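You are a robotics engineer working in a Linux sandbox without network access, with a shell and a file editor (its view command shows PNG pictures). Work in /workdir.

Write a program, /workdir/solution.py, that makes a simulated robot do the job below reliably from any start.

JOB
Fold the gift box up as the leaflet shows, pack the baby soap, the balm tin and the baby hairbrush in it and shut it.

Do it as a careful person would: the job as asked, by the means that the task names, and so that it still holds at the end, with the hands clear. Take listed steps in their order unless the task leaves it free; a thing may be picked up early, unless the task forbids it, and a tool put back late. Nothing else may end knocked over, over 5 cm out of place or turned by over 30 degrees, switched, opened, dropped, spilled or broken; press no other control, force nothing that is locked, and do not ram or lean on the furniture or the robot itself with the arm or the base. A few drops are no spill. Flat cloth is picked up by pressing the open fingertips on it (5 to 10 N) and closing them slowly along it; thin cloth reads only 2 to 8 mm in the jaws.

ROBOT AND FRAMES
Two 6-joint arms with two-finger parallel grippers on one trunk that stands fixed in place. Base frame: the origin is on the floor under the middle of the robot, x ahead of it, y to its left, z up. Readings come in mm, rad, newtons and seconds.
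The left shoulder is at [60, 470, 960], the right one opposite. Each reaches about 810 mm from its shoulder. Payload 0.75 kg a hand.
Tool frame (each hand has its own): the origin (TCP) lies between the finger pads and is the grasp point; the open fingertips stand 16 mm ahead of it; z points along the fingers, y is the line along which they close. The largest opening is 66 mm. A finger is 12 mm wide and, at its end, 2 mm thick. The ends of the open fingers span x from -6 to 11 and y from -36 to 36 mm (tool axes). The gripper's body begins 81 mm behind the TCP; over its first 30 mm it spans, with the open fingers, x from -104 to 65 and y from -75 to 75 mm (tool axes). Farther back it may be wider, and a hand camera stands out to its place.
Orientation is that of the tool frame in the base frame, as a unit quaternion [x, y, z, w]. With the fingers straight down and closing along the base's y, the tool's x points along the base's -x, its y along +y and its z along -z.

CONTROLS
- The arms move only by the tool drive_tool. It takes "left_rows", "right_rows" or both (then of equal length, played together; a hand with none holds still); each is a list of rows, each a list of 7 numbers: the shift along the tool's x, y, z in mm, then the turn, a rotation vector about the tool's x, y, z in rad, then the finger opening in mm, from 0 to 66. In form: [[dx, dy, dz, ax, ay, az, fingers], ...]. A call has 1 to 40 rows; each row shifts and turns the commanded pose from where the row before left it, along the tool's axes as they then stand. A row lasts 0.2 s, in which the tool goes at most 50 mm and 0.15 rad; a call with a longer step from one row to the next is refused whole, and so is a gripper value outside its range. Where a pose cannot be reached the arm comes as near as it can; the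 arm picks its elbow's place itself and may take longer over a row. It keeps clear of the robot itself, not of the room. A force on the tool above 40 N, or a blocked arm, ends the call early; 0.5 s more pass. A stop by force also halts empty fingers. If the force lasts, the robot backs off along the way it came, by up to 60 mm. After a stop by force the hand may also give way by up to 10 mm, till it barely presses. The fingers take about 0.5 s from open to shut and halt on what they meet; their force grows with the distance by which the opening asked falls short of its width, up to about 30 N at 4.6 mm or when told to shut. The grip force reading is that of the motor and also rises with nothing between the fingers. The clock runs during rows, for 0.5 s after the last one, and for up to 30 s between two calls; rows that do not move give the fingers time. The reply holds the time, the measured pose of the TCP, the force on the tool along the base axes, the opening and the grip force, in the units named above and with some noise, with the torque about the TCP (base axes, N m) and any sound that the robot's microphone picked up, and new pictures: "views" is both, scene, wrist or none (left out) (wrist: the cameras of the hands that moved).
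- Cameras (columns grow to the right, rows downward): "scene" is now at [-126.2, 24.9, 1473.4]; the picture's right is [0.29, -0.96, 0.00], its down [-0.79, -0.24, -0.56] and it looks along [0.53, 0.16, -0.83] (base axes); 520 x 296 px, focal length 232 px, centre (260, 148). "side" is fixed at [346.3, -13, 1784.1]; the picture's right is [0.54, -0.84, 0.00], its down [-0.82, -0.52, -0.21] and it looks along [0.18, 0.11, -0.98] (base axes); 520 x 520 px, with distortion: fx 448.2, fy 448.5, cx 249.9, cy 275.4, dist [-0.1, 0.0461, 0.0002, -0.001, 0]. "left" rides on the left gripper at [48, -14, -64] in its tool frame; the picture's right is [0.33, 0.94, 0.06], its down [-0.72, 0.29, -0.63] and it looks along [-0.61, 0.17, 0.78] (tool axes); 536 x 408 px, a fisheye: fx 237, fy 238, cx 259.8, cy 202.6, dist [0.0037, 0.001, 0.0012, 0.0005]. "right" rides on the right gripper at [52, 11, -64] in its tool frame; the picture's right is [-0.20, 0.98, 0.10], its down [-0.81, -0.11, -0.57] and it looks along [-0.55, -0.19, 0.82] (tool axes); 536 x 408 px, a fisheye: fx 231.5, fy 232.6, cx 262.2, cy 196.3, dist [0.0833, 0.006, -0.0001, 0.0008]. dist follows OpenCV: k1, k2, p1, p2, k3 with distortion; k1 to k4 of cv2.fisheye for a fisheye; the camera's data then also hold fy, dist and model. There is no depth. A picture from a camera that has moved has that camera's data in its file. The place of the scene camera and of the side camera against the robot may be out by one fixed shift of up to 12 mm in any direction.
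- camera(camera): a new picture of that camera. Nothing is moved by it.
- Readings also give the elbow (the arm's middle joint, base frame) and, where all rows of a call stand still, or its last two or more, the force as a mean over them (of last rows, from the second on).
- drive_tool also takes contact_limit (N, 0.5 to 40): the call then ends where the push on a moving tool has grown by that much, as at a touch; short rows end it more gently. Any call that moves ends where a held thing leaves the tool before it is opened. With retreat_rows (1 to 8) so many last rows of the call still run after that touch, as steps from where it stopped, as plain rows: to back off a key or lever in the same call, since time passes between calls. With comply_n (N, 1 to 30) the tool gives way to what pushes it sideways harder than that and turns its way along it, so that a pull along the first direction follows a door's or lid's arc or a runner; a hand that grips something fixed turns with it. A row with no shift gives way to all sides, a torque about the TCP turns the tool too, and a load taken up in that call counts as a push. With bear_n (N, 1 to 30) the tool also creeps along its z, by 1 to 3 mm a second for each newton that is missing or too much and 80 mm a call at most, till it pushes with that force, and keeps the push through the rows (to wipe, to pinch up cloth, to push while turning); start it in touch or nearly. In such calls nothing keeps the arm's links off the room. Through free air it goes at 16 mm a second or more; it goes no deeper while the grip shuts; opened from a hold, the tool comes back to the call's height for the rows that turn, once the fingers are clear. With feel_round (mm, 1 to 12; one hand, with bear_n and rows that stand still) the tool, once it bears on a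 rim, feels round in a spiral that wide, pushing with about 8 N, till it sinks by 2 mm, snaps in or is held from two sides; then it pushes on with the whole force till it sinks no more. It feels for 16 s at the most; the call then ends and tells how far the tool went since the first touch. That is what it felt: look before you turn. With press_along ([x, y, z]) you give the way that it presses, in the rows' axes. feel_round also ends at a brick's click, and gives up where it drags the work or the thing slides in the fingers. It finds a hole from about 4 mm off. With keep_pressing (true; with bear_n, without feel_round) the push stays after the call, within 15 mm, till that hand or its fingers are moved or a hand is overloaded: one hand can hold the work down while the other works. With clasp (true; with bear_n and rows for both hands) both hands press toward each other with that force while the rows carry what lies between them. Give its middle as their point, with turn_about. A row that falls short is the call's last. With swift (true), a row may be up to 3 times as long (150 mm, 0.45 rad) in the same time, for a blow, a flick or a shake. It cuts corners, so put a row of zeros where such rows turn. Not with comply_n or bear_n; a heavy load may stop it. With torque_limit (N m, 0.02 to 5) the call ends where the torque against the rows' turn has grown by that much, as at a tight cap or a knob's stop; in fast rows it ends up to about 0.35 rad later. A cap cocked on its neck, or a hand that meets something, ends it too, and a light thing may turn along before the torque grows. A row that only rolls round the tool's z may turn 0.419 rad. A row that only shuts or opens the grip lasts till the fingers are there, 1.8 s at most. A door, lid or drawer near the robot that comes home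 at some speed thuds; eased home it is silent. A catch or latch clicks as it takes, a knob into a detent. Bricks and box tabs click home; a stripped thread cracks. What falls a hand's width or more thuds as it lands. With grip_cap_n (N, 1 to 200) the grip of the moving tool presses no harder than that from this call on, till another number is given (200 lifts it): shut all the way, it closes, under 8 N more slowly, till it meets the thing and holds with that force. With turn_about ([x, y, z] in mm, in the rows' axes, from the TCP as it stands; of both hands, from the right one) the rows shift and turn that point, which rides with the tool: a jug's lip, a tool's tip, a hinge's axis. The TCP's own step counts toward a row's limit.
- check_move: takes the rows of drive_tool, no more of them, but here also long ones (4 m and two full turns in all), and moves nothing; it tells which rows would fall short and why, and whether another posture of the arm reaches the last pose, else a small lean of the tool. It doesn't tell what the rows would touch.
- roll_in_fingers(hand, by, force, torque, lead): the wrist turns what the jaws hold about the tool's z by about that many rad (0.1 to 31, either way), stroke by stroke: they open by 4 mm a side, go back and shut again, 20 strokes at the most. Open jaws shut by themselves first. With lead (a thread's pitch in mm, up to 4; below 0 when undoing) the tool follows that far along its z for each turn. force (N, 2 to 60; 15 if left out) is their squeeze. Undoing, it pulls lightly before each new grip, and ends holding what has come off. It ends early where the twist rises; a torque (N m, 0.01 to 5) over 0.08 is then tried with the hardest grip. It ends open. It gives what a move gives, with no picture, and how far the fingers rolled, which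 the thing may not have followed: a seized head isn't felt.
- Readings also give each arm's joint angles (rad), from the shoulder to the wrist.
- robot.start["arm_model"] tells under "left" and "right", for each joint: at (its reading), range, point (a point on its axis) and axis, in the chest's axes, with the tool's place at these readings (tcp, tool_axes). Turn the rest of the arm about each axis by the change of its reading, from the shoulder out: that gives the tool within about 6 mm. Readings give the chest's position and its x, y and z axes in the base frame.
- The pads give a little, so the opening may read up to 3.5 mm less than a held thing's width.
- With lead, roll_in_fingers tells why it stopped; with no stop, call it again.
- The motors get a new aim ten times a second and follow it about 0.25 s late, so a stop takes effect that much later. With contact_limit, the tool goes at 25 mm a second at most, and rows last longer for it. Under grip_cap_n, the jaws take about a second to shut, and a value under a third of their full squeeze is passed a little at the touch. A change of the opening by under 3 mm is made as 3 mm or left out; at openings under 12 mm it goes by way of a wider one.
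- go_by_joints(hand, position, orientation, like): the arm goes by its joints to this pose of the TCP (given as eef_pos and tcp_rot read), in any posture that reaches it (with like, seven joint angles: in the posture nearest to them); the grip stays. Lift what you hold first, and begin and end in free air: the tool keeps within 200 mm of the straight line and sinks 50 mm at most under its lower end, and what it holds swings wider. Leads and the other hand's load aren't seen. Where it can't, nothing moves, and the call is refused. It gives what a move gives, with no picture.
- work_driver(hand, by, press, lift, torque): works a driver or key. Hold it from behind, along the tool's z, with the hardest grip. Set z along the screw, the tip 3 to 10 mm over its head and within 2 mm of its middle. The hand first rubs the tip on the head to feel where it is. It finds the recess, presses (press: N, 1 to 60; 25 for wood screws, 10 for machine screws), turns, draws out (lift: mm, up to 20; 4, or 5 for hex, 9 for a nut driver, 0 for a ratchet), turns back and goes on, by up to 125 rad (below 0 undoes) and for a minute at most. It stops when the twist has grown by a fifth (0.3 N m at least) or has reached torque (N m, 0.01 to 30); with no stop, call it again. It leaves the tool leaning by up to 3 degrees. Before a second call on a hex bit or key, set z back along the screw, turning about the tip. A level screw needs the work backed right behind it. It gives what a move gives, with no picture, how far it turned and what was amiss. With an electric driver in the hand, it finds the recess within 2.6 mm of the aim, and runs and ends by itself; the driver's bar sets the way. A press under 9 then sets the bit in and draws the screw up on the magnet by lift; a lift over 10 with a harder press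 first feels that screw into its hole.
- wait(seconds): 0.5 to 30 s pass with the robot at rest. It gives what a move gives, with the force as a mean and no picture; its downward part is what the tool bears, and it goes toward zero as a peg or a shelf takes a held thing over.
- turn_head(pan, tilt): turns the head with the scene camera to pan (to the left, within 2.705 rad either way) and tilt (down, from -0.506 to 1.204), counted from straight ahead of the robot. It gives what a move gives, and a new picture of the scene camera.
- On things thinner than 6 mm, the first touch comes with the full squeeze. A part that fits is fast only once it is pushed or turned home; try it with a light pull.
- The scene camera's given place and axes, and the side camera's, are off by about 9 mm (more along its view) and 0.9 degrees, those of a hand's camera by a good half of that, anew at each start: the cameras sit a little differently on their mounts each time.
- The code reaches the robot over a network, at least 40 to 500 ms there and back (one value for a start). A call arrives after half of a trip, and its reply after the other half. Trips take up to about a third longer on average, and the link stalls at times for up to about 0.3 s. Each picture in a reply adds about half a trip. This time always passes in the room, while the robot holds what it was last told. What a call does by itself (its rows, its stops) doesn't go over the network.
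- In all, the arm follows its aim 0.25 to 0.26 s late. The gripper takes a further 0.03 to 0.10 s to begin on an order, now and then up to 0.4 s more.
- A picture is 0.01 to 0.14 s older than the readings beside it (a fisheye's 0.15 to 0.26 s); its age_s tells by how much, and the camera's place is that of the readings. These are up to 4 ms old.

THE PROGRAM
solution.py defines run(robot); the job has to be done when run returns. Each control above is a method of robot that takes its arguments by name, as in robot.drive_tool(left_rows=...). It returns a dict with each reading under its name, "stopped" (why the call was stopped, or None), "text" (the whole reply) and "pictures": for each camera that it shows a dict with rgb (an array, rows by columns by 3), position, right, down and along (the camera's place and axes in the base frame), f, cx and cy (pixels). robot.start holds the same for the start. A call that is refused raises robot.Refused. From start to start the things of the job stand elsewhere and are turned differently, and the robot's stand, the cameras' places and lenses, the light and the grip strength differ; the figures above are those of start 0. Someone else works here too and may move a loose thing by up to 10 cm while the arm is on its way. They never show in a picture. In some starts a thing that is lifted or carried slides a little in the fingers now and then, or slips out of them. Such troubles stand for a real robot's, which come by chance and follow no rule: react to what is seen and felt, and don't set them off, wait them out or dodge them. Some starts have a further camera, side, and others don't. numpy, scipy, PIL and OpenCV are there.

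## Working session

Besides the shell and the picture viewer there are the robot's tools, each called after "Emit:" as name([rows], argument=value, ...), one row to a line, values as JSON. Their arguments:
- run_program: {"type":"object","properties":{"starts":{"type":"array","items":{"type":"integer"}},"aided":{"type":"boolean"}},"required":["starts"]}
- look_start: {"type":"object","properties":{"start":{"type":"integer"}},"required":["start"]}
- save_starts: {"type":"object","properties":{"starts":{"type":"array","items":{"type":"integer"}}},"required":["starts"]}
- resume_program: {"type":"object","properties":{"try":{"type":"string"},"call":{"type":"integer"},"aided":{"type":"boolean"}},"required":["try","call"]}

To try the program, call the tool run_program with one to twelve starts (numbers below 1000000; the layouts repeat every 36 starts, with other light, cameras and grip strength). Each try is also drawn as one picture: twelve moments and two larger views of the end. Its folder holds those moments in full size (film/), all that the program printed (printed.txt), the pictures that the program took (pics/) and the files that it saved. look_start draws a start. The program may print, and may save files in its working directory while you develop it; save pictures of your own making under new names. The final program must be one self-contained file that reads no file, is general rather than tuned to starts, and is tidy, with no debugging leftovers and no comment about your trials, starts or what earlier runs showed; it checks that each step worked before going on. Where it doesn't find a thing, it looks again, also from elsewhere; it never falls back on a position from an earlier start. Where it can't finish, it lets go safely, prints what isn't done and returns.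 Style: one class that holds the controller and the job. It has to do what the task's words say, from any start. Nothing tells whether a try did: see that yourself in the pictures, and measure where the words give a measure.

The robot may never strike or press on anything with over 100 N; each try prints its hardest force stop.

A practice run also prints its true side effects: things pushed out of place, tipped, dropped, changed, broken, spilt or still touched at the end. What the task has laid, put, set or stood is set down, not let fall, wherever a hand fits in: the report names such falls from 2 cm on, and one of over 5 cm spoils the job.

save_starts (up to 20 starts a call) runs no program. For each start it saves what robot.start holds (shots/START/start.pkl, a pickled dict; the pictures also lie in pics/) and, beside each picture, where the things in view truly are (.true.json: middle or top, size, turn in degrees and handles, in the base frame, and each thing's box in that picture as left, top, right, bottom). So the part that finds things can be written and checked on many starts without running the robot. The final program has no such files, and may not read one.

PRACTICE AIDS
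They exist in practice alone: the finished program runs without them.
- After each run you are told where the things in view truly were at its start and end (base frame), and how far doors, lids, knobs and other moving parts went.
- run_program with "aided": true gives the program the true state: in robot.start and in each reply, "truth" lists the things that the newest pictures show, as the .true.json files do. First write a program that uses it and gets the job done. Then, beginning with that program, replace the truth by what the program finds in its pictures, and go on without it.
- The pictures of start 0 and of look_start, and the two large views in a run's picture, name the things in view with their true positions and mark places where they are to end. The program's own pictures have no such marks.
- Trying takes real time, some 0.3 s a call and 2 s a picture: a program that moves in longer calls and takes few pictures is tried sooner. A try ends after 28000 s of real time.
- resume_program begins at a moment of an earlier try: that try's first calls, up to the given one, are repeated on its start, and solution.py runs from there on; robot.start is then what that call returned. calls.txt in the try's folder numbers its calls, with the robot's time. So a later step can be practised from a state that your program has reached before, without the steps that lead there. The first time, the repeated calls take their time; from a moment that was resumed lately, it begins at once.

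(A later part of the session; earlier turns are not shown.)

```bash
cd /workdir && ls && wc -l src/*.py && cat mkf.sh mk2.sh && cat tmp/h.py
```

```text
cal.py
dev.py
dev2.py
dry.py
e1.py
e10.py
e11.py
e12.py
e2.py
e3.py
e4.py
e5.py
e6.py
e7.py
e8.py
e9.py
ed.py
fl.sh
kin.py
last.sh
lib0.py
mk.sh
mk2.sh
mkf.sh
out.txt
pics
pr.sh
runs
sh1.sh
shots
show.py
solution.py
src
src_lift_baseline
src_run107
src_run108
src_run112
src_run113
src_run114
src_run116
src_run118
src_run124
start0
tmp
vis.py
x.py
x0.py
x2.py
x2h.py
xa.py
xb.py
xc.py
xd.py
xr.py
   295 src/a_geom.py
    82 src/aid.py
   280 src/b_pix.py
   312 src/c_ctrl.py
   314 src/d_see.py
   431 src/e_fold.py
   130 src/f_slide.py
   235 src/g_pack.py
   177 src/h_job.py
  2256 total
# builds the final program
( cat /workdir/src/[a-h]_*.py; printf '\n\ndef run(robot):\n    GiftBoxJob(robot).work()\n' ) > ${1:-/workdir/solution.py}
cat src/[a-h]_*.py src/aid.py $1 > solution.py
import pickle,glob,sys
exec(open('/workdir/solution.py').read().replace("_out=open('out.txt','w')","_out=sys.stdout"))
from PIL import Image
def load(run):
    L=pickle.load(open(glob.glob(f'/workdir/runs/{run}*')[0]+'/log.pkl','rb'))
    class R: start=L[0]['r'];Refused=Exception
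    return L,Aided(R)
def at(L,j,call):
    e=[e for e in L if e.get('call')==call and 'state' in e][-1];j.restore(e);return e
def views_of(L,j,call):
    e=[e for e in L[:call+1] if 'views' in e][-1]
    return e,[j.without_hand(View(n,p,q,np.zeros(6),*find_features(p))) for n,p,q in e['views']]
def overlay(j,V,name='/workdir/tmp/v.png',k=1.5):
    ims=[]
    for v in V:
        im=cv2.resize(v.picture['rgb'],None,fx=k,fy=k,interpolation=cv2.INTER_CUBIC)
        P=edge_points(edge_ends(j.pose,j.angles)).reshape(-1,3)
        for p in j.pixels(v,P): cv2.circle(im,tuple(np.int32(np.clip((p+.5)*k,-5,3000)).tolist()),0,(255,0,0))
        ims.append(im)
    H=max(i.shape[0] for i in ims)
    Image.fromarray(np.hstack([np.pad(i,((0,H-i.shape[0]),(0,0),(0,0))) for i in ims])).save(name)
def steps_of(run):
    d=glob.glob(f'/workdir/runs/{run}*')[0];t=open(d+'/out.txt').read()
    return [(int(m[1]),m[2],int(m[3]),m[4]) for m in re.finditer(r'(?m)^(\d+) ([a-z ]+) (\d+) (left|right): ',t)]
def truth_at(L,call,back=10):
    T={}
    for e in L[call-back:call+1]: T.update({tname(t['name']):t['now'] for t in e['r'].get('truth') or [] if 'now' in t})
    return T
```

```bash
cd /workdir && cat src/e_fold.py
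```

```text
    # ---- Folding

    def hold_down(self, arm, hold, force):
        """Press shut fingers on something; tell by how much it lies higher than believed."""
        above, down = hold
        self.reach(arm, above)
        self.move({arm: [Way(down.tip + 7 * Z, down.rot)]})
        self.settle(arm, within=2.5)
        self.move({arm: [down._replace(push=-min(force, 9) * Z)]}, pace=4)
        higher = np.clip(self.miss(arm)[2], -3, 4) * Z
        self.move({arm: [shifted(down, higher)._replace(push=-force * Z)]})
        return higher

    def here(self, arm):
        tip, rot = self.fingertips(arm)
        return Way(self.in_box(tip), spin(Z, -self.pose[3]) @ rot, self.grip[arm])

    def withdraw(self, *arms, by=70.0):
        """Ease off where the hands are, then lift them."""
        self.move({arm: [shifted(self.here(arm), lift * Z) for lift in (0, 10, by)] for arm in arms})
        if min(self.miss(arm)[2] for arm in arms) < -28:
            raise Setback("a finger is caught")

    def plan_bite(self, name, _):
        middle, out, width, places, _ = FLAT_FOLDS[name]
        stages, options = [(width - 62, -2, 66), (-35, BITE_TILT, 50), (-44, 25, 20)], []
        if self.tipped():
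            stages.append((-35, RELEASE_TILT, 66))
        for place, sway, roll in product(places, (-36, -27, -15, 0, 15, 27, 36), (-90, 90)):
            jaws = Jaws(middle + place * np.cross(Z, out), out, pointing(bearing(-out), 0, sway, roll))
            ways = [astride(jaws, *at) for at in stages]
            if self.borne(jaws.crease + (width - 62) * out):
                options.append(((sway / 15) ** 2 + (place / 70) ** 2, [shifted(ways[0], 70 * Z), *ways], jaws))
        return self.choose(options, self.standing(but=[name]))

    def heel(self, arm, jaws):
        """How far out from the crease the inner finger stands."""
        here = self.here(arm)
        across = here.rot[:, 1] * np.sign(here.rot[:, 1] @ jaws.out)
        return (here.tip - self.opening(arm) / 2 * across - jaws.crease) @ jaws.out

    def opening(self, arm):
        return self.reading[arm + "_grip_width"]

    def press_on(self, arm, force):
        """The push to ask for, so that a hand that presses down goes on with this force."""
        return (self.push[arm][2] - 0.6 * (force - self.reading[arm + "_force"][2])) * Z

    def pry(self, arm, jaws, width, harder):
        """Lift a flat panel's edge by friction. The jaws stop short of the panel's width, so that it cannot buckle."""
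        for tilt, cap in ((-2.6, 9), (0.5, 11), (6, 13), (15, 14), (24, 14), (BITE_TILT, 13)):
            way = astride(jaws, self.heel(arm, jaws), tilt, self.opening(arm) - 3 * (tilt < 0))
            way = way._replace(grip=width - 1, push=self.press_on(arm, BITE_PRESS) - 3 * jaws.out)
            self.move({arm: [way] * (4 if tilt < 0 else 1)}, pace=0.7 if tilt > 1 else 1.5, grip_cap_n=cap + harder)
            if self.opening(arm) < width + 0.5:
                return

    def roll_over(self, arm, jaws, edge, angle, goal):
        """Take the edge of a panel that stands at an angle farther round, but not beyond a goal."""
        low = angle <= 30
        steps = [(1, 9)] + ([(10, 11), (22, 12), (BITE_TILT, 12)] if low else [(15, 16)] + [(BITE_TILT, 20)] * 2)
        if angle > 50:
            steps.append((min(BITE_TILT, 185 - goal), 20))
        for n, (tilt, cap) in enumerate(steps):
            heel, opening = self.heel(arm, jaws), self.opening(arm)
            if low and opening < edge + 0.5:
                return
            at_goal = -heel * np.sin(np.radians(goal)) / np.sin(np.radians(goal - BITE_TILT))
            least = max(opening - 13, 19, at_goal - 3, (edge + 1) * low)
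            way = astride(jaws, heel, tilt, max(least, opening - np.interp(angle, (20, 45), (0 if n else 3, 13))))
            way = way._replace(grip=least, push=self.press_on(arm, BITE_PRESS + 1))
            self.move({arm: [way] * (1 if n else 4)}, pace=np.interp(angle, (5, 25), (1.2, 3)), grip_cap_n=cap)

    def bite(self, plan, name, tries):
        """With one finger pressing beside the crease, push a panel's edge with the other and roll it over."""
        (_, arm, (_, _, jaws)), fold = plan, FLAT_FOLDS[name]
        angle = min(self.angles[name] + (name == "inner wall") * self.angles["wall top"], fold.overbend - 63)
        edge, height = fold.width * np.cos(np.radians(angle)) + angle / 30, fold.width * np.sin(np.radians(angle))
        level = astride(jaws, max(edge - 62, -fold.width - 2), -2.6 if angle < 6 else 1, 66)
        self.park(OTHER[arm])
        self.reach(arm, shifted(level, 70 * Z))
        self.move({arm: [shifted(level, (6 + height) * Z)]})
        self.settle(arm)
        if height > 3:
            self.move({arm: [shifted(level, 5 * Z)]}, pace=15)
        self.move({arm: [level, level._replace(push=-BITE_PRESS * Z)]}, pace=3)
        if angle < 6:
            self.pry(arm, jaws, fold.width, 1.5 * (tries % 4))
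        else:
            self.roll_over(arm, jaws, edge, angle, fold.overbend)
        across = spin(Z, -self.pose[3]) @ self.fingertips(arm, self.aim[arm])[1][:, 1]
        heel, tilt = self.heel(arm, jaws), np.degrees(np.arctan(across[2] / (across @ jaws.out)))
        spanned = (self.opening(arm) + heel * np.cos(np.radians(tilt))) / fold.width
        self.bent[name] = max(self.bent[name], tilt + np.degrees(np.arccos(np.clip(spanned, -1, 1))))
        ways = [astride(jaws, heel, tilt, wider)._replace(push=-10 * Z) for wider in np.r_[self.opening(arm):66:5, 66]]
        if self.tipped():                                     # the least pull on the edge would rock the box
            ways.append(astride(jaws, heel, RELEASE_TILT, 66)._replace(push=-10 * Z))
        self.move({arm: [ways[0]._replace(grip=self.grip[arm]), *ways]})
        self.withdraw(arm)

    def plan_side(self, side, overbend):
        crease, out, options = PANELS[side].hinge, unit(PANELS[side].hinge), []
        sweep = np.r_[self.angles[side] - 14, np.linspace(self.angles[side], 140, 7), np.linspace(140, overbend, 3)[1:]]
        for y, (rot, cost) in product((-35, 0, 35), zip(ANY_TURNS, ANY_COSTS)):
            against = max(0, rot[:, 2] @ out)                 # a thin fingertip that meets the wall like a chisel digs in
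            if against < 0.3 and abs(rot[:, 1] @ unit(out + 1.73 * Z)) < 0.55:
                ends, ways = np.vstack([finger_section(rot, Z, 15), finger_section(rot, Z, -5)]) * [1, 0, 1], []
                for angle, a in zip(sweep, np.radians(sweep)):
                    radial, ahead = np.cos(a) * out + np.sin(a) * Z, np.cos(a) * Z - np.sin(a) * out
                    corner = ends[(ends @ ahead).argmax()]    # the flank meets the wall's edge, or the tip its face
                    tip = crease + y * Y + (47 if corner[2] > 10 else 39) * radial - CARD / 2 * ahead - corner
                    ways.append(Way(tip, rot, 0.0, np.interp(angle, (138, 155), (6, 17)) * ahead * bool(ways)))
                ways = [shifted(ways[0], 13 * out + 50 * Z), shifted(ways[0], 13 * out), *ways[1:]]
                cost += 8 * against + abs(y) / 50 + max(0, -(ends @ out).min() - 10) / 2
                options.append((cost, ways[:2] + ways[4::3], ways))
        spots = [(-out[0] * x, y) for x, y in product((5, 40), (-55, 0, 55))]
        return self.pair(options, [side], lambda arm: self.holds(arm, spots))

    def fold_side(self, plan, *_):
        """Sweep a half-raised side wall far over, while the other hand holds the floor down."""
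        _, arm, (_, _, ways), hold = plan
        self.park(arm)
        self.hold_down(OTHER[arm], hold, 18)
        self.reach(arm, ways[0])
        self.settle(arm, within=2.5)
        self.move({arm: ways[1:2]}, pace=15)
        self.settle(arm, within=2.5, tries=2)
        self.move({arm: ways[2:-3]}, pace=7)
        self.track(arm, ways[-3:] + ways[-1:])
        self.move({arm: [way._replace(push=ZERO) for way in ways[-3:-8:-1]]}, pace=8)
        self.withdraw(arm, by=55)
        self.withdraw(OTHER[arm])

    def plan_ear(self, name, overbend):
        side = PANELS[name].parent
        (up, inward), out = self.side_axes(side), unit(PANELS[name].hinge)
        crease, options = PANELS[side].hinge + PANELS[name].hinge + 29 * up, []
        sweep = np.radians(np.linspace(self.angles[name] - 18, overbend, 10))
        for rot, cost in zip(ANY_TURNS, ANY_COSTS):
            ends = np.vstack([finger_section(rot, up, 18), finger_section(rot, up, -5)])
            ways = []
            for a in sweep:
                radial, ahead = np.cos(a) * out + np.sin(a) * inward, np.cos(a) * inward - np.sin(a) * out
                tip = crease + (38 - ends.mean(0) @ radial) * radial - ((ends @ ahead).max() + CARD / 2) * ahead
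                ways.append(Way(tip, rot, 0.0, 1.4 * ahead * bool(ways)))
            ways = [Way(ways[0].tip + 50 * Z, rot), *ways]
            options.append((cost, ways[:2] + ways[4::3], ways))
        spots = [(0, -out[1] * y) for y in (25, 40, 52)]
        return self.pair(options, [name], lambda arm: self.holds(arm, spots, side), side)

    def fold_ear(self, plan, *_):
        """Sweep an ear far round, while the other hand holds the floor down and props the side wall."""
        _, arm, (_, _, ways), hold = plan
        self.park(arm)
        self.hold_down(OTHER[arm], hold, 10)
        self.reach(arm, ways[0])
        self.settle(arm, within=2.5)
        self.move({arm: ways[1:2]}, pace=15)
        self.move({arm: ways[2:-1]}, pace=7)
        self.track(arm, ways[-1:] * 2, pace=7)
        self.move({arm: [way._replace(push=ZERO) for way in ways[-2:-7:-1]]}, pace=12)
        self.withdraw(arm, by=55)
        self.withdraw(OTHER[arm])

    def plan_press(self, spots, moving):
        """A hand that comes down with shut fingers across an edge that runs along x, at one of these spots."""
        options = [(cost + 4 * rank, [Way(spot + (overhang(rot) + height) * Z, rot) for height in (45, 0)], None)
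                   for rank, spot in enumerate(spots) for rot, cost in zip(ANY_TURNS, ANY_COSTS + digging(ANY_TURNS))
                   if abs(rot[1, 0]) > 0.85 and abs(rot[2, 0]) < 0.1 and self.borne(spot)]
        return self.choose(options, self.standing(but=moving))

    def plan_true(self, side):
        frames, spots = panel_frames(np.zeros(4), self.angles), []
        for ear in EARS[side][::-1]:
            rot, shift = frames[ear]
            edge = shift + rot @ (133.6 * unit(PANELS[side].hinge) + 120 * unit(PANELS[ear].hinge))
            spots.append(np.r_[edge[:2], 45.5])
        return self.plan_press(spots, [side])

    def true_side(self, plan, _):
        """Set a side wall upright by pressing one of its ears down to the floor."""
        _, arm, (_, (above, down), _) = plan
        self.park(OTHER[arm])
        self.reach(arm, above)
        self.move({arm: [shifted(down, 13 * Z)]})
        self.settle(arm)
        self.move({arm: [down._replace(push=-2 * Z)]}, pace=3)
        self.withdraw(arm)

    def plan_front(self, path):
        """A hand that takes its leading fingertip along a path round the front crease, and one that holds the box."""
        options = []
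        for x, sway, roll in product((-35, 0, 35), (-32, -16, 0, 16, 32), (-90, 90)):
            ways = []
            for y, z, lean, grip, *push in path:
                rot = turn(X, lean) @ pointing(90, 0, sway, roll)
                tip = PANELS["front wall"].hinge + [x, y, z + overhang(rot)] - grip / 2 * turn(X, lean) @ Y
                ways.append(Way(tip, rot, grip, np.r_[0, push]))
            ways = [shifted(ways[0], 60 * Z), *ways]
            options.append(((sway / 22) ** 2 + (x / 50) ** 2, ways[-1::-2], ways))
        spots = [spot for spot in product((-45, -25, 0, 25, 45), (10, 35, 55)) if np.hypot(*spot) < 65]
        return self.pair(options, FRONT, lambda arm: [h for h in self.holds(arm, spots) if h[1][0].rot[2, 2] < -0.78])

    def begin_front(self, plan, force):
        _, arm, (_, _, ways), hold = plan
        self.park(arm)
        self.hold_down(OTHER[arm], hold, force)
        self.reach(arm, ways[0])
        self.move({arm: ways[1:2]})
        self.settle(arm, within=2)
        return arm, ways[2:]

    def front_edge(self):
        rot, shift = panel_frames(np.zeros(4), self.angles)["inner wall"]
        return (shift + rot @ [0, -195, 0] - PANELS["front wall"].hinge)[1:]

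    def plan_rise(self):
        y, z = self.front_edge()
        below = min(z - 1.5, 12)
        path = [(y - 14, z - below, 28, 0, 0, 0), (y - 1, z - below, 28, 0, 4, 0)]
        for a in np.radians(np.arange(bearing([-y, z]) + 14, 108, 12)):
            path.append((-94 * np.cos(a) - 1, 94 * np.sin(a) - below, 28, 0, np.interp(a, (0.4, 1), (4.5, 2)), 0))
        return self.plan_front(path)

    def raise_front(self, plan):
        """Take the inner wall's edge on a fingertip round the front crease."""
        arm, ways = self.begin_front(plan, 16)
        for way in ways:
            self.track(arm, [way])
        self.move({arm: [shifted(way, 15 * Z)._replace(push=ZERO) for way in ways[-2:-5:-1]]})
        self.withdraw(arm, by=40)
        self.withdraw(OTHER[arm])

    def plan_roll(self, tries):
        """The wall's top crease folds only under a push close to it: the closer, the more the inner wall is bent."""
        bent = self.angles["wall top"] + self.angles["inner wall"]
        if bent > 55:
            arc = np.radians(np.linspace(min(self.angles["front wall"], 55) - 8, 76, 3))
            return self.plan_front([(-60 * np.cos(a), 60 * np.sin(a), 45, 36, 0, 0) for a in arc] + WIPE_PATH)
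        low = np.interp(bent, (15, 35, 70), (1, 5, 6)) + tries
        arc, height = np.radians(np.linspace(self.angles["front wall"] + 8, 86, 4)), 66 - low
        path = [(min(self.front_edge()[0], -40) - 16, height * np.sin(arc[0]), 30, 44, 0, 0)]
        path += [(-height * np.cos(a), height * np.sin(a), 30, 44, 2, 0) for a in arc]
        path += [(y - n * low / 3, z - low, lean, grip, ahead + low / 2, down)
                 for n, (y, z, lean, grip, ahead, down) in enumerate(TUCK_PATH[:3])]
        return self.plan_front(path + TUCK_PATH[3:])

    def roll_front(self, plan, _):
        """One finger takes the inner wall over the ears and down, while the other backs the front wall."""
        arm, ways = self.begin_front(plan, 17)
        for way in ways:
            self.track(arm, [way])
            if self.reading[arm + "_force"][2] > 13 and self.miss(arm)[2] > 5:      # it rests on the ears: draw them back
                self.move({arm: [shifted(way, -16 * Y), way]}, pace=4, keep_trim=True)
            self.check_free(arm)
        for grip in (19, 13, 7, 0):
            way = shifted(ways[-1], (max(grip + 4, 9) - ways[-1].grip) / 2 * Y)
            self.move({arm: [way._replace(grip=grip)] * 3})
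        base, down = self.here(arm), ways[-1].push
        self.move({arm: [base._replace(push=-9 * Y)] * 2})
        for grip in (13, 17, 21, 25):                         # the tabs drop in under the inner finger alone
            way = shifted(base, -(grip - 8.4) / 2 * Y)._replace(grip=grip, push=down - 9 * Y)
            self.move({arm: [way] * 3})
        for force in range(8, -7, -1):
            self.move({arm: [way._replace(push=down * (force > 0) - force * Y)] * 8})
        self.move({arm: [self.here(arm)._replace(grip=66.0)] * 4}, grip_cap_n=FIRM)
        self.withdraw(arm)
        self.withdraw(OTHER[arm])

    def plan_home(self, y, _):
        return self.plan_press([np.array([0, y, WALL + CARD])], [*FRONT, "back wall"])

    def press_home(self, plan, _, most):
        """Press on the top of the box: on the rolled wall, so that its tabs go into their slots, or on the lid."""
        _, arm, (_, (above, down), _) = plan
        self.park(OTHER[arm])
        self.hold_down(arm, (above, down), 5)
        for force in (*range(5, most, 7), most):
            self.move({arm: [down._replace(push=-force * Z)]})
        self.withdraw(arm)

    # ---- The lid

    def plan_tip(self):
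        sweep = np.r_[np.linspace(self.angles["floor"] + self.angles["back wall"], 93, 12), np.linspace(84, 38, 7)]
        forces, options = np.r_[np.full(13, 10), 9, 8, 7, 6, 5, 3], []
        frames = [panel_frames(np.zeros(4), {"floor": angle})["floor"] for angle in sweep]
        for lean, sway, roll in product((25, 38, 50), range(-36, 37, 12), (90, -90, 180)):
            ways = []
            for angle, force, (axes, shift) in zip(sweep, forces, frames):
                rot = turn(X, np.interp(angle, (0, 90), (33, lean))) @ pointing(90, 0, sway, roll)
                tip = shift + axes @ [0, -93.1 - abs(axes[:, 1] @ rot[:, :2]) @ [4.85, 1.56], 17]
                ways.append(Way(tip, rot, 0.0, axes @ [0, force, force / 10]))
            start, end = (Way(ways[k].tip - by * frames[k][0][:, 1], ways[k].rot) for k, by in ((0, 9), (-1, 15)))
            ways = [shifted(start, [0, -20, 60]), start, *ways, end]
            options.append(((sway / 25) ** 2 + abs(lean - 38) / 15 + (roll == 180), ways[:2] + ways[4::3], ways))
        holds = {}
        for arm in ARMS:                                      # the way in has to be free before the tray is tipped
            ways_in = [(cost, [shifted(down, -by * down.rot[:, 2]) for by in (65, 45)], down)
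                       for cost, (_, down), _ in self.holds(arm, [(0, 128)])]
            holds[arm] = [(cost, [ways[0], down], None)
                          for _, (cost, ways, down), _ in self.rate(arm, ways_in, self.standing(but=["back wall"]))]
        angles, self.angles = self.angles, self.angles | {"floor": 90, "back wall": 0}
        try:
            return self.pair(options, ["floor"], holds.get)
        finally:
            self.angles = angles

    def tip_tray(self, plan):
        """Fold the back crease by tipping the tray onto its held back wall, and work the crease until it has set.

        The tray then stays half up, so that the lid still lies flat for its wings and flap to be folded.
        """
        arm, ways = self.begin_front(plan, 18)
        up, down = ways[:12], ways[12:-1]
        self.move({arm: [ways[0]._replace(push=ZERO), ways[0]]}, pace=4)
        for part in (up[1:3], up[3:7], up[7:], down):
            self.move({arm: part}, pace=8)
            self.check_free(arm)
        for part in [down[::-1] + up[-1:], down] * 11:
            self.move({arm: part}, pace=13)
            self.check_free(arm)
        self.move({arm: ways[-1:]}, pace=2)
        self.withdraw(arm, by=40)
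        self.withdraw(OTHER[arm])

    def plan_wing(self, name):
        axes, shift = panel_frames(np.zeros(4), self.angles)["lid"]
        out, options = unit(PANELS[name].hinge), []
        for y, lean, sway, roll in product((207, 240), range(0, 46, 9), (13, 19), (0, 180)):
            rot = turn(X, lean) @ pointing(90, 0, -sway * out[0], roll)
            grasp = Way(shift + axes @ (77 * out + [0, y, 22]), rot, 36.0)
            options.append((20 * (1 + rot[:, 2] @ axes[:, 2]), [shifted(grasp, -55 * rot[:, 2]), grasp], None))
        return self.choose(options, self.standing(but=[name]))

    def bend_wing(self, plan, _):
        """Pinch a wing with slanted fingers, so that it comes to rest leaning in and will pass the side wall."""
        _, arm, (_, (above, grasp), _) = plan
        self.park(OTHER[arm])
        self.reach(arm, above)
        self.settle(arm, within=2.5)
        self.move({arm: [grasp]}, pace=15)
        self.shut_on(arm, grasp, 12)
        self.move({arm: [grasp] * 3 + [above]}, pace=15, grip_cap_n=FIRM)

    def behind_lid(self, rot, back, lid):
        """The way that has shut fingers against the lid's far edge or its outer face."""
        axes, shift = panel_frames(np.zeros(4), {"back wall": back, "lid": lid})["lid"]
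        edge, inward = shift + axes @ [0, 315.9, 0], axes[:, 2]
        tip = edge - np.interp(back + lid, *(LOW_PUSH if self.angles["lid"] > 18 else HIGH_PUSH)) * axes[:, 1]
        if back + lid < 90:
            below = min(25, edge[2] - overhang(rot) - 2)
            tip = edge - below * Z - finger_section(rot, Z, below)[:, 1].min() * Y
        depth = ((tip - edge + finger_section(rot, Z, -9)) @ inward).max() + CARD / 2
        return Way(tip - max(depth, 0) * inward, rot, 0.0, 1.2 * inward)

    @staticmethod
    def tucks():
        """Options for a finger that first bars the box's way, and then takes the flap's edge in over the front wall."""
        rot, shift = panel_frames(np.zeros(4), {"back wall": 90, "lid": 70, "flap": 60})["flap"]
        edge, options = shift + rot @ (356 * Y), []
        for sway, (roll, lean) in product((-30, -15, 0, 15, 30), ((180, 22), (90, 27), (-90, 27))):
            rot, low = (turn(X, angle) @ pointing(90, 0, sway, roll) for angle in (lean, 47))
            face = finger_section(rot, Z, 14)[:, 1].max()
            start, end = edge - [0, face + 9, 14], np.array([0, -77 - face, WALL + 5 + overhang(rot)])
            barring = Way(np.array([0, -96 - finger_section(low, Z, -9)[:, 1].max(), 22]), low)
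            ways = [Way(start + [0, -45, 25], rot), Way(end, rot, 0.0, 4 * Y), barring,
                    Way(start, rot), Way(start + 9 * Y, rot, 0.0, 2 * Y)]
            options.append(((sway / 22) ** 2 + (abs(roll) == 90), ways, None))
        return options

    def plan_shut(self):
        back, lid = min(self.angles["back wall"], 70), min(self.angles["lid"], 50)
        swings, options = np.r_[np.linspace(back + lid, 126, 8), 134, 142, 150, 157, 160, 174, 181], []
        backs = np.interp(swings, (back + lid, min(181, 90 + lid + min(lid, 10))), (back, 90))
        for sway, roll in product((-30, -15, 0, 15, 30), (90, -90)):
            ways = []
            for swing, back in zip(swings, backs):
                tilt = turn(X, -np.interp(swing, (60, 120), (38, 28)))
                way = self.behind_lid(tilt @ pointing(-90, 0, sway, roll), back, swing - back)
                ways.append(shifted(way, 33 * tilt @ Y)._replace(grip=66.0))
            start = shifted(ways[0], 45 * Y)._replace(push=ZERO)
            ways = [shifted(start, 90 * Z), start, *ways]
            options.append(((sway / 22) ** 2, ways[:2] + ways[2::2], ways))
        return self.pair(options, ["back wall"], lambda _: self.tucks())

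    def shut_lid(self, plan):
        """One hand swings the lid over, while the other holds the box."""
        _, arm, (_, _, ways), (ready, _, barring, *_) = plan
        other = OTHER[arm]
        self.park(arm)
        crest = Way(np.array([0, -88, WALL + CARD / 2 + overhang(ready.rot)]), ready.rot)
        self.hold_down(other, (shifted(crest, 60 * Z), crest), 14)
        self.move({other: [crest._replace(push=3 * Y - 14 * Z)]})
        self.reach(arm, ways[0])
        self.move({arm: ways[1:2]})
        self.move({arm: ways[2:-7]}, pace=10)
        self.withdraw(other, by=25)
        self.move({other: [ready, shifted(barring, -12 * Y)]})
        self.settle(other, within=2)
        self.move({other: [barring]}, pace=6)
        for way in ways[-7:-2] + ways[-3:-2]:                 # the rear finger comes down behind the back wall
            self.track(arm, [way], pace=10)
            self.check_free(arm)
        self.move({other: [shifted(barring, -40 * Y), ready]})
        self.tuck_flap(plan)

    def shut_from_ajar(self, plan):
        """Shut a lid whose flap has come down on the front wall."""
        _, arm, (_, _, ways), (ready, *_) = plan
        behind = shifted(ways[-3], 14 * Y)._replace(push=ZERO)
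        self.park(arm)
        self.reach(OTHER[arm], ready)
        self.reach(arm, shifted(behind, 55 * Z))
        self.move({arm: [behind]}, pace=10)
        self.track(arm, ways[-3:-2] * 2)
        self.tuck_flap(plan)

    def tuck_flap(self, plan):
        """One hand guides the flap in over the front wall, and the other backs the box and presses the lid down."""
        _, arm, (_, _, ways), (ready, tucked, _, *approach) = plan
        other = OTHER[arm]
        self.move({other: approach[:1]})
        self.settle(other, within=2)
        self.move({other: [approach[1], tucked]}, pace=4)
        self.move({arm: [ways[-2]._replace(push=-10 * Z)]}, pace=3)
        self.move({other: [Way(tucked.tip + [0, -20, 8], tucked.rot), ready]})
        self.move({arm: [ways[-1]._replace(push=-16 * Z)]}, pace=3)
        self.move({arm: [shifted(self.here(arm), [0, 10, 10])]})
        self.withdraw(arm)
```

```bash
cd /workdir && cat src/c_ctrl.py
```

```text
class GiftBoxJob:
    """The controller of the two arms, and the job."""

    def __init__(self, robot):
        self.robot, self.reading = robot, robot.start
        self.offsets = {arm: np.zeros(6) for arm in ARMS}     # true joint angles less the read ones
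        self.shift = {arm: np.zeros(3) for arm in ARMS}       # true place of the arm less the stated one
        self.lag = {arm: LAG.copy() for arm in ARMS}
        self.lag_doubt = {arm: np.diag(LAG_SPREAD ** 2) for arm in ARMS}
        self.grip = {arm: float(np.clip(self.reading[arm + "_grip_width"], 0, 66)) for arm in ARMS}
        self.aim, self.push, self.trim, self.sense, self.command = {}, {}, {}, {}, {}
        for arm in ARMS:
            self.take_over(arm)
        self.lens, self.bracket, self.blind = {}, {}, {}
        self.mount = {name: np.zeros(6) for name in (*ARMS, "scene")}     # how each camera is off its stated pose
        self.pose = np.array([0, 0, PLATE_TOP - 95, 0])       # the box: x, y, z and yaw in rad, until it is seen
        self.margin = 50.0                                    # kept from everything until the arms are calibrated
        self.shyness = 0.0                                    # kept from the robot itself, more after it has balked
        self.snags = {arm: [] for arm in ARMS}                # postures in which the present step was stopped
        self.angles = {name: 0.0 for name in PANELS}
        self.tries = Counter()
        self.bent = Counter()                                 # the farthest that the jaws have felt each hinge go
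        self.clicks = 0                                       # of tabs, since the front wall was last seen open
        self.things, self.packed = {}, set()
        self.carrying, self.load = None, None                 # the hand that holds a thing, and its outline in that hand
        self.leaflet, self.table = np.zeros((0, 3)), None

    # ---- Where the arms are

    def joints(self, arm):
        return np.delete(np.array(self.reading[arm + "_joint angles"], float), 2)

    def take_over(self, arm):
        """Go on from where the arm is measured to be."""
        self.aim[arm], self.push[arm] = self.joints(arm), ZERO
        self.trim[arm], self.sense[arm] = np.zeros(6), np.zeros(6)
        self.forget_lag(arm, np.r_[:6, 18:24])
        self.command[arm] = forward(arm, self.aim[arm] + self.lead(arm))[:2]

    def forget_lag(self, arm, terms):
        doubt = self.lag_doubt[arm]
        self.lag[arm][terms] = doubt[terms] = doubt[:, terms] = 0
        doubt[terms, terms] = LAG_SPREAD[terms] ** 2

    def lead(self, arm):
        return lag_terms(arm, self.aim[arm], self.sense[arm]) @ self.lag[arm]

    def learn_lag(self, arm):
        """A Kalman step on how far the joints, at rest in free air, are from their aim."""
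        terms, doubt = lag_terms(arm, self.aim[arm], self.sense[arm]), self.lag_doubt[arm]
        noise = 0.001 + LAG[12:18] * (1 - abs(self.sense[arm]))
        gain = doubt @ terms.T @ np.linalg.inv(terms @ doubt @ terms.T + np.diag(noise ** 2))
        self.lag[arm] += gain @ (self.aim[arm] + self.trim[arm] - self.joints(arm))
        self.lag_doubt[arm] = doubt - gain @ terms @ doubt

    def fingertips(self, arm, q=None):
        """The true place of the fingertips and the true tool axes, now or at read joint angles q."""
        tcp, rot, _, _ = forward(arm, (self.joints(arm) if q is None else q) + self.offsets[arm])
        return tcp + rot @ TIP + self.shift[arm], rot

    def solve(self, arm, tip, rot):
        return inverse(arm, tip - rot @ TIP - self.shift[arm], rot) - self.offsets[arm]

    def in_room(self, way):
        rot = spin(Z, self.pose[3])
        return Way(self.pose[:3] + rot @ way.tip, rot @ way.rot, way.grip, rot @ way.push)

    def in_box(self, point):
        return (point - self.pose[:3]) @ spin(Z, self.pose[3])

    def tip_in_box(self, arm):
        return self.in_box(self.fingertips(arm)[0])

    # ---- Driving the soft joints

    def drive(self, steps, **options):
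        """Play steps (joint angles, opening, push, trim), leading each joint by its load and its friction."""
        first, count = 0, max(len(s) for s in steps.values()) + 2     # the last rows stand still
        while first < count:
            rows = {arm + "_rows": [self.row(arm, *s[min(i, len(s) - 1)]) for i in range(first, min(count, first + 40))]
                    for arm, s in steps.items()}
            self.reading = self.robot.drive_tool(**rows, **options)
            stop, short = self.reading["stopped"] or "", "out of reach" in self.reading["text"]
            self.clicks += sum(heard.count("click") for heard in re.findall(r"heard:.*", self.reading["text"]))
            self.shyness = min(self.shyness + 6 * short, 18)
            for arm in steps if short or stop and "left the tool" not in stop else ():
                self.snags[arm].append(self.joints(arm))
            if stop:                                          # a stop relaxes both arms
                steps = {arm: steps.get(arm, [self.step(arm)]) for arm in ARMS}
            for arm in steps if stop or short else ():
                self.take_over(arm)
            if short or stop and (self.carrying or "left the tool" not in stop):
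                raise Setback(stop or "a pose was out of reach")
            first = min(first + int(row[1]), count - 2) if (row := re.search(r"row (\d+)", stop)) else first + 40

    def step(self, arm):
        return self.aim[arm], self.grip[arm], self.push[arm], self.trim[arm]

    def row(self, arm, q, grip, push, trim):
        tcp, rot, places, axes = forward(arm, q)
        load = np.cross(axes, tcp + rot @ TIP - places) @ push / STIFFNESS
        stuck = self.sense[arm] * (push[2] > -8)              # under a firm press, friction lasts only as long as motion
        self.sense[arm] = np.clip(stuck + (q - self.aim[arm]) / 0.0015, -1, 1)
        if push[2] < -8:
            self.sense[arm][1:3] = np.maximum(self.sense[arm][1:3], 0)
        self.aim[arm], self.grip[arm], self.push[arm], self.trim[arm] = q, grip, push, trim
        tcp, rot, _, _ = forward(arm, q + load + trim + self.lead(arm))
        place, axes = self.command[arm]
        step, twist = (tcp - place) @ axes, rotvec(axes.T @ rot)
        step, twist = step / max(1, np.linalg.norm(step) / 49.5), twist / max(1, np.linalg.norm(twist) / 0.149)
        self.command[arm] = place + axes @ step, axes @ Rotation.from_rotvec(twist).as_matrix()
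        return [*map(float, step), *map(float, twist), float(np.clip(grip, 0, 66))]

    def move(self, ways, pace=25.0, keep_trim=False, **options):
        """Take one hand, or both in step, in straight lines through ways given in the box frame."""
        last = {arm: Way(*self.fingertips(arm, self.aim[arm]), push=self.push[arm]) for arm in ways}
        steps = {arm: [] for arm in ways}
        for goals in zip(*ways.values()):
            goals = dict(zip(ways, map(self.in_room, goals)))
            twists = {arm: rotvec(last[arm].rot.T @ way.rot) for arm, way in goals.items()}
            count = int(np.ceil(max(max(np.linalg.norm(way.tip - last[arm].tip) / pace, np.linalg.norm(twists[arm]) / 0.08,
                                        np.linalg.norm(way.push - last[arm].push) / 4, 1) for arm, way in goals.items())))
            for (arm, way), t in product(goals.items(), np.arange(1, count + 1) / count):
                tip, rot, _, push = last[arm]
                q = self.solve(arm, tip + t * (way.tip - tip), rot @ Rotation.from_rotvec(t * twists[arm]).as_matrix())
                steps[arm].append((q, way.grip, push + t * (way.push - push)))
            last = goals
        for arm, path in steps.items():
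            fade = np.linspace(1, float(keep_trim), len(path) + 1)[1:]
            steps[arm] = [(*step, share * self.trim[arm]) for step, share in zip(path, fade)]
        self.drive(steps, **options)

    def miss(self, arm):
        """From where the fingertips are meant to be to where they are, along the box's axes."""
        return (self.fingertips(arm)[0] - self.fingertips(arm, self.aim[arm])[0]) @ spin(Z, self.pose[3])

    def settle(self, arm, within=1.2, tries=3):
        """In free air: learn how the joints lag, and make up for it."""
        for left in range(tries, -1, -1):
            self.learn_lag(arm)
            if not left or np.linalg.norm(self.miss(arm)) < within:
                return
            lag = self.aim[arm] - self.joints(arm)
            self.sense[arm] = np.where(abs(lag) > 0.001, np.sign(lag), self.sense[arm])
            self.drive({arm: [self.step(arm)]})

    def track(self, arm, ways, pace=5.0):
        """Follow ways against a load that is not known well, trimming the joints by their lag after each."""
        for way in ways:
            self.move({arm: [way]}, pace, keep_trim=True)
            self.trim[arm] = np.clip(self.trim[arm] + 0.7 * (self.aim[arm] - self.joints(arm)), -0.05, 0.05)

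    def check_free(self, arm):
        if np.linalg.norm(self.reading[arm + "_force"]) > 23:
            raise Setback("the card jams")

    # ---- Choosing postures and routes

    def room_round(self, points, panels):
        """How far points are from the leaflet and the loose things, from the table, and from these panels."""
        loose = self.things.values() if self.packed < set(SIZES) else ()
        clutter, frames = np.vstack([self.leaflet, *map(outline_of, loose)]), panel_frames(self.pose, self.angles)
        return np.array([cKDTree(clutter).query(points, distance_upper_bound=90 + self.margin)[0],
                         points[..., 2] - self.pose[2], card_distance(points, {name: frames[name] for name in panels})])

    def clearance(self, arm, q, grip, panels, touching=True):
        """Room between each ball of an arm and the table, the robot's plate, the leaflet, loose things and these panels."""
        balls = arm_balls(arm, q + self.offsets[arm], grip) + self.shift[arm]
        as_robot_sees = arm_balls(arm, q) - [self.shyness, 0, self.shyness + 12]      # open, and pressing down
        plate = np.minimum(plate_distance(balls), plate_distance(as_robot_sees)) - RADII
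        clutter, table, card = self.room_round(balls, panels) - RADII
        if touching:
            table[..., :FINGER_BALLS] += 30
            card[..., :FINGER_BALLS] = 3 * card[..., :FINGER_BALLS] + 6
        return np.min([plate, clutter, table, card], 0) - self.margin

    def standing(self, but=()):
        """The panels that are off the table, but for these and what hangs on them."""
        frames, names, skipped = panel_frames(self.pose, self.angles), [], set(but)
        for name, panel in PANELS.items():
            if panel.parent in skipped:
                skipped.add(name)
            if name not in skipped and frames[name][0][2, 2] < 0.99:
                names.append(name)
        return names

    def rate(self, arm, options, panels):
        """(cost, option, joint angles) for those options (own cost, ways, details) that an arm can do, best first."""
        if not options:
            return []
        rot = spin(Z, self.pose[3])
        tips = np.array([[way.tip for way in option[1]] for option in options]) @ rot.T + self.pose[:3]
        q = self.solve(arm, tips, rot @ np.array([[way.rot for way in option[1]] for option in options]))
        spare = np.minimum(q - JOINT_LOW, JOINT_HIGH - q).min((1, 2))
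        able = np.flatnonzero((spare > 0) & (abs(np.diff(q, axis=1)).max((1, 2), initial=0) < 2))
        if not len(able):
            return []
        room = self.clearance(arm, q[able], [[way.grip for way in options[i][1]] for i in able], panels).min((1, 2))
        costs = np.array([options[i][0] for i in able]) + crowding(room) + 40 * np.maximum(0.15 - spare[able], 0)
        for count, snag in enumerate(self.snags[arm], 1):
            costs += 3 * count * np.exp(-((q[able] - snag) ** 2).sum(-1).min(1) / 0.25 ** 2)
        return [(costs[i], options[able[i]], q[able[i]]) for i in np.argsort(costs) if np.isfinite(costs[i])]

    def choose(self, options, panels=(), arms=ARMS):
        """The best (cost, arm, option) for a step that one hand does alone."""
        best = [(cost, arm, option) for arm in arms for cost, option, _ in self.rate(arm, options, panels)[:1]]
        if not best:
            raise Setback("out of reach")
        return min(best, key=lambda b: b[0])

    def side_axes(self, side):
        """The way up a side wall that is propped from within, and the way in from its face."""
        rot = turn(PANELS[side].axis, min(self.angles[side], 85))
        return rot @ unit(PANELS[side].hinge), rot @ Z

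    def borne(self, spot):
        """Whether the table is under a spot of the box, so that it can be pressed."""
        return self.on_table(self.pose[:3] + spin(Z, self.pose[3]) @ spot) > 8

    def holds(self, arm, spots, propped=None):
        """Options for pressing shut fingers on one of these spots, moved over to prop a side wall if one is named."""
        options = []
        ends = np.transpose([unit(PANELS[ear].hinge) * (self.angles[ear] > 50) for ear in EARS.get(propped, ())])
        for spot in spots:
            heading = bearing(np.r_[spot, 0] - self.in_box(SHOULDER[arm]))
            rots = turn(Z, heading) @ HOLD_TURNS
            for rot, cost in zip(rots, HOLD_COSTS + digging(rots)):
                tip, inward = np.array([*spot, CARD / 2 + overhang(rot)]), ZERO
                if propped:
                    up, inward = self.side_axes(propped)
                    section = tip + finger_section(rot, up, WALL - tip[2]) - PANELS[propped].hinge
                    corner = section[(section @ inward).argmin()]
                    tip[0] -= (corner @ inward - CARD / 2) / inward[0]
                    if abs(tip[0]) > 78 or abs(corner[1]) > 78 or (section @ ends).max() > 80:
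                        continue
                    cost += 1.5 * max(0, 58 - abs(tip[0]))    # a flank that slopes over the wall bears on its edge
                options.append((cost, [Way(tip + 70 * Z + 18 * inward, rot), Way(tip, rot)], None))
        return [option for option in options if self.borne(option[1][1].tip)]

    def pair(self, options, moving, helps, propped=None):
        """The best (cost, working arm, its option, the other's ways) for a step that needs both hands."""
        best, in_way = (np.inf,), [name for name in self.standing() if name != propped]
        for arm in ARMS:
            works = self.rate(arm, options, self.standing(but=moving))
            holds = works and self.rate(OTHER[arm], helps(OTHER[arm]), in_way)
            if not holds:
                continue
            hold_costs = np.array([hold[0] for hold in holds])
            hold_balls = arm_balls(OTHER[arm], np.array([hold[2][1] for hold in holds])).reshape(-1, 3)
            for cost, option, q in works[:30]:
                if cost + hold_costs[0] >= best[0]:
                    break
                gaps = (cdist(hold_balls, arm_balls(arm, q).reshape(-1, 3)) - np.tile(RADII, len(q))).min(1)
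                apart = (gaps.reshape(-1, len(RADII)) - RADII).min(1)
                total = cost + hold_costs + crowding(1.5 * apart - 9 - self.shyness)
                if total.min() < best[0]:
                    best = total.min(), arm, option, holds[total.argmin()][1][1]
        if np.isinf(best[0]):
            raise Setback("out of reach")
        return best

    def route(self, arm, stops):
        path, last = [], self.aim[arm]
        for q in stops:
            tcp, rot, _, _ = forward(arm, np.linspace(last, q, 11))
            fastest = max(np.linalg.norm(np.diff(tcp, axis=0), axis=1).max() / 40,
                          np.linalg.norm(rotvec(np.swapaxes(rot[:-1], 1, 2) @ rot[1:]), axis=1).max() / 0.135)
            path += list(np.linspace(last, q, int(max(10 * fastest, abs(q - last).max() / 0.2)) + 2)[1:])
            last = q

    def travel(self, arm, goal, grip=None):
        """Go through free air to joint angles, over the top or by the parking place where the direct way is tight."""
        grip = self.grip[arm] if grip is None else grip
        other = arm_balls(OTHER[arm], self.joints(OTHER[arm]))

        def raised(q, by):
            return q - [0, by, 0, 0, 0, 0]

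        def room(path):
            grips = np.full(len(path), max(grip, self.grip[arm]))
            apart = (np.linalg.norm(arm_balls(arm, path)[:, :, None] - other, axis=-1) - RADII).min(-1) - RADII
            rooms = [np.minimum(self.clearance(arm, path, grips, self.standing(), touching=False), apart).min()]
            if self.carrying == arm:
                tips, rots = self.fingertips(arm, path)
                rooms.append(self.room_round(tips[:, None] + self.load @ rots.swapaxes(1, 2), self.standing()).min())
            return np.array(rooms)

        routes = [[goal]] + [[raised(self.aim[arm], by), *via, raised(goal, by), goal]
                             for via in ([], [PARKED]) for by in (0.15, 0.3, 0.5)] + [[PARKED, goal]]
        paths = [self.route(arm, stops) for stops in routes]
        enough = np.minimum(35, room(np.array([self.aim[arm], goal])) - 3)
        path = max(paths, key=lambda p: np.minimum(room(p), enough).sum() - 0.01 * len(p))
        self.drive({arm: [(q, grip, ZERO, np.zeros(6)) for q in path]}, grip_cap_n=GENTLE if self.carrying else FIRM)

    def reach(self, arm, way):
        way = self.in_room(way)
        self.forget_lag(arm, np.r_[18:24])
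        self.travel(arm, self.solve(arm, way.tip, way.rot), way.grip)
        self.settle(arm, within=6)

    def parked(self, arm):
        return abs(self.aim[arm] - PARKED).max() < 0.05

    def park(self, arm):
        if not self.parked(arm):
            self.travel(arm, PARKED)

    def park_both(self):
        for arm in sorted(ARMS, key=lambda arm: -self.fingertips(arm)[0][2]):
            self.park(arm)
```

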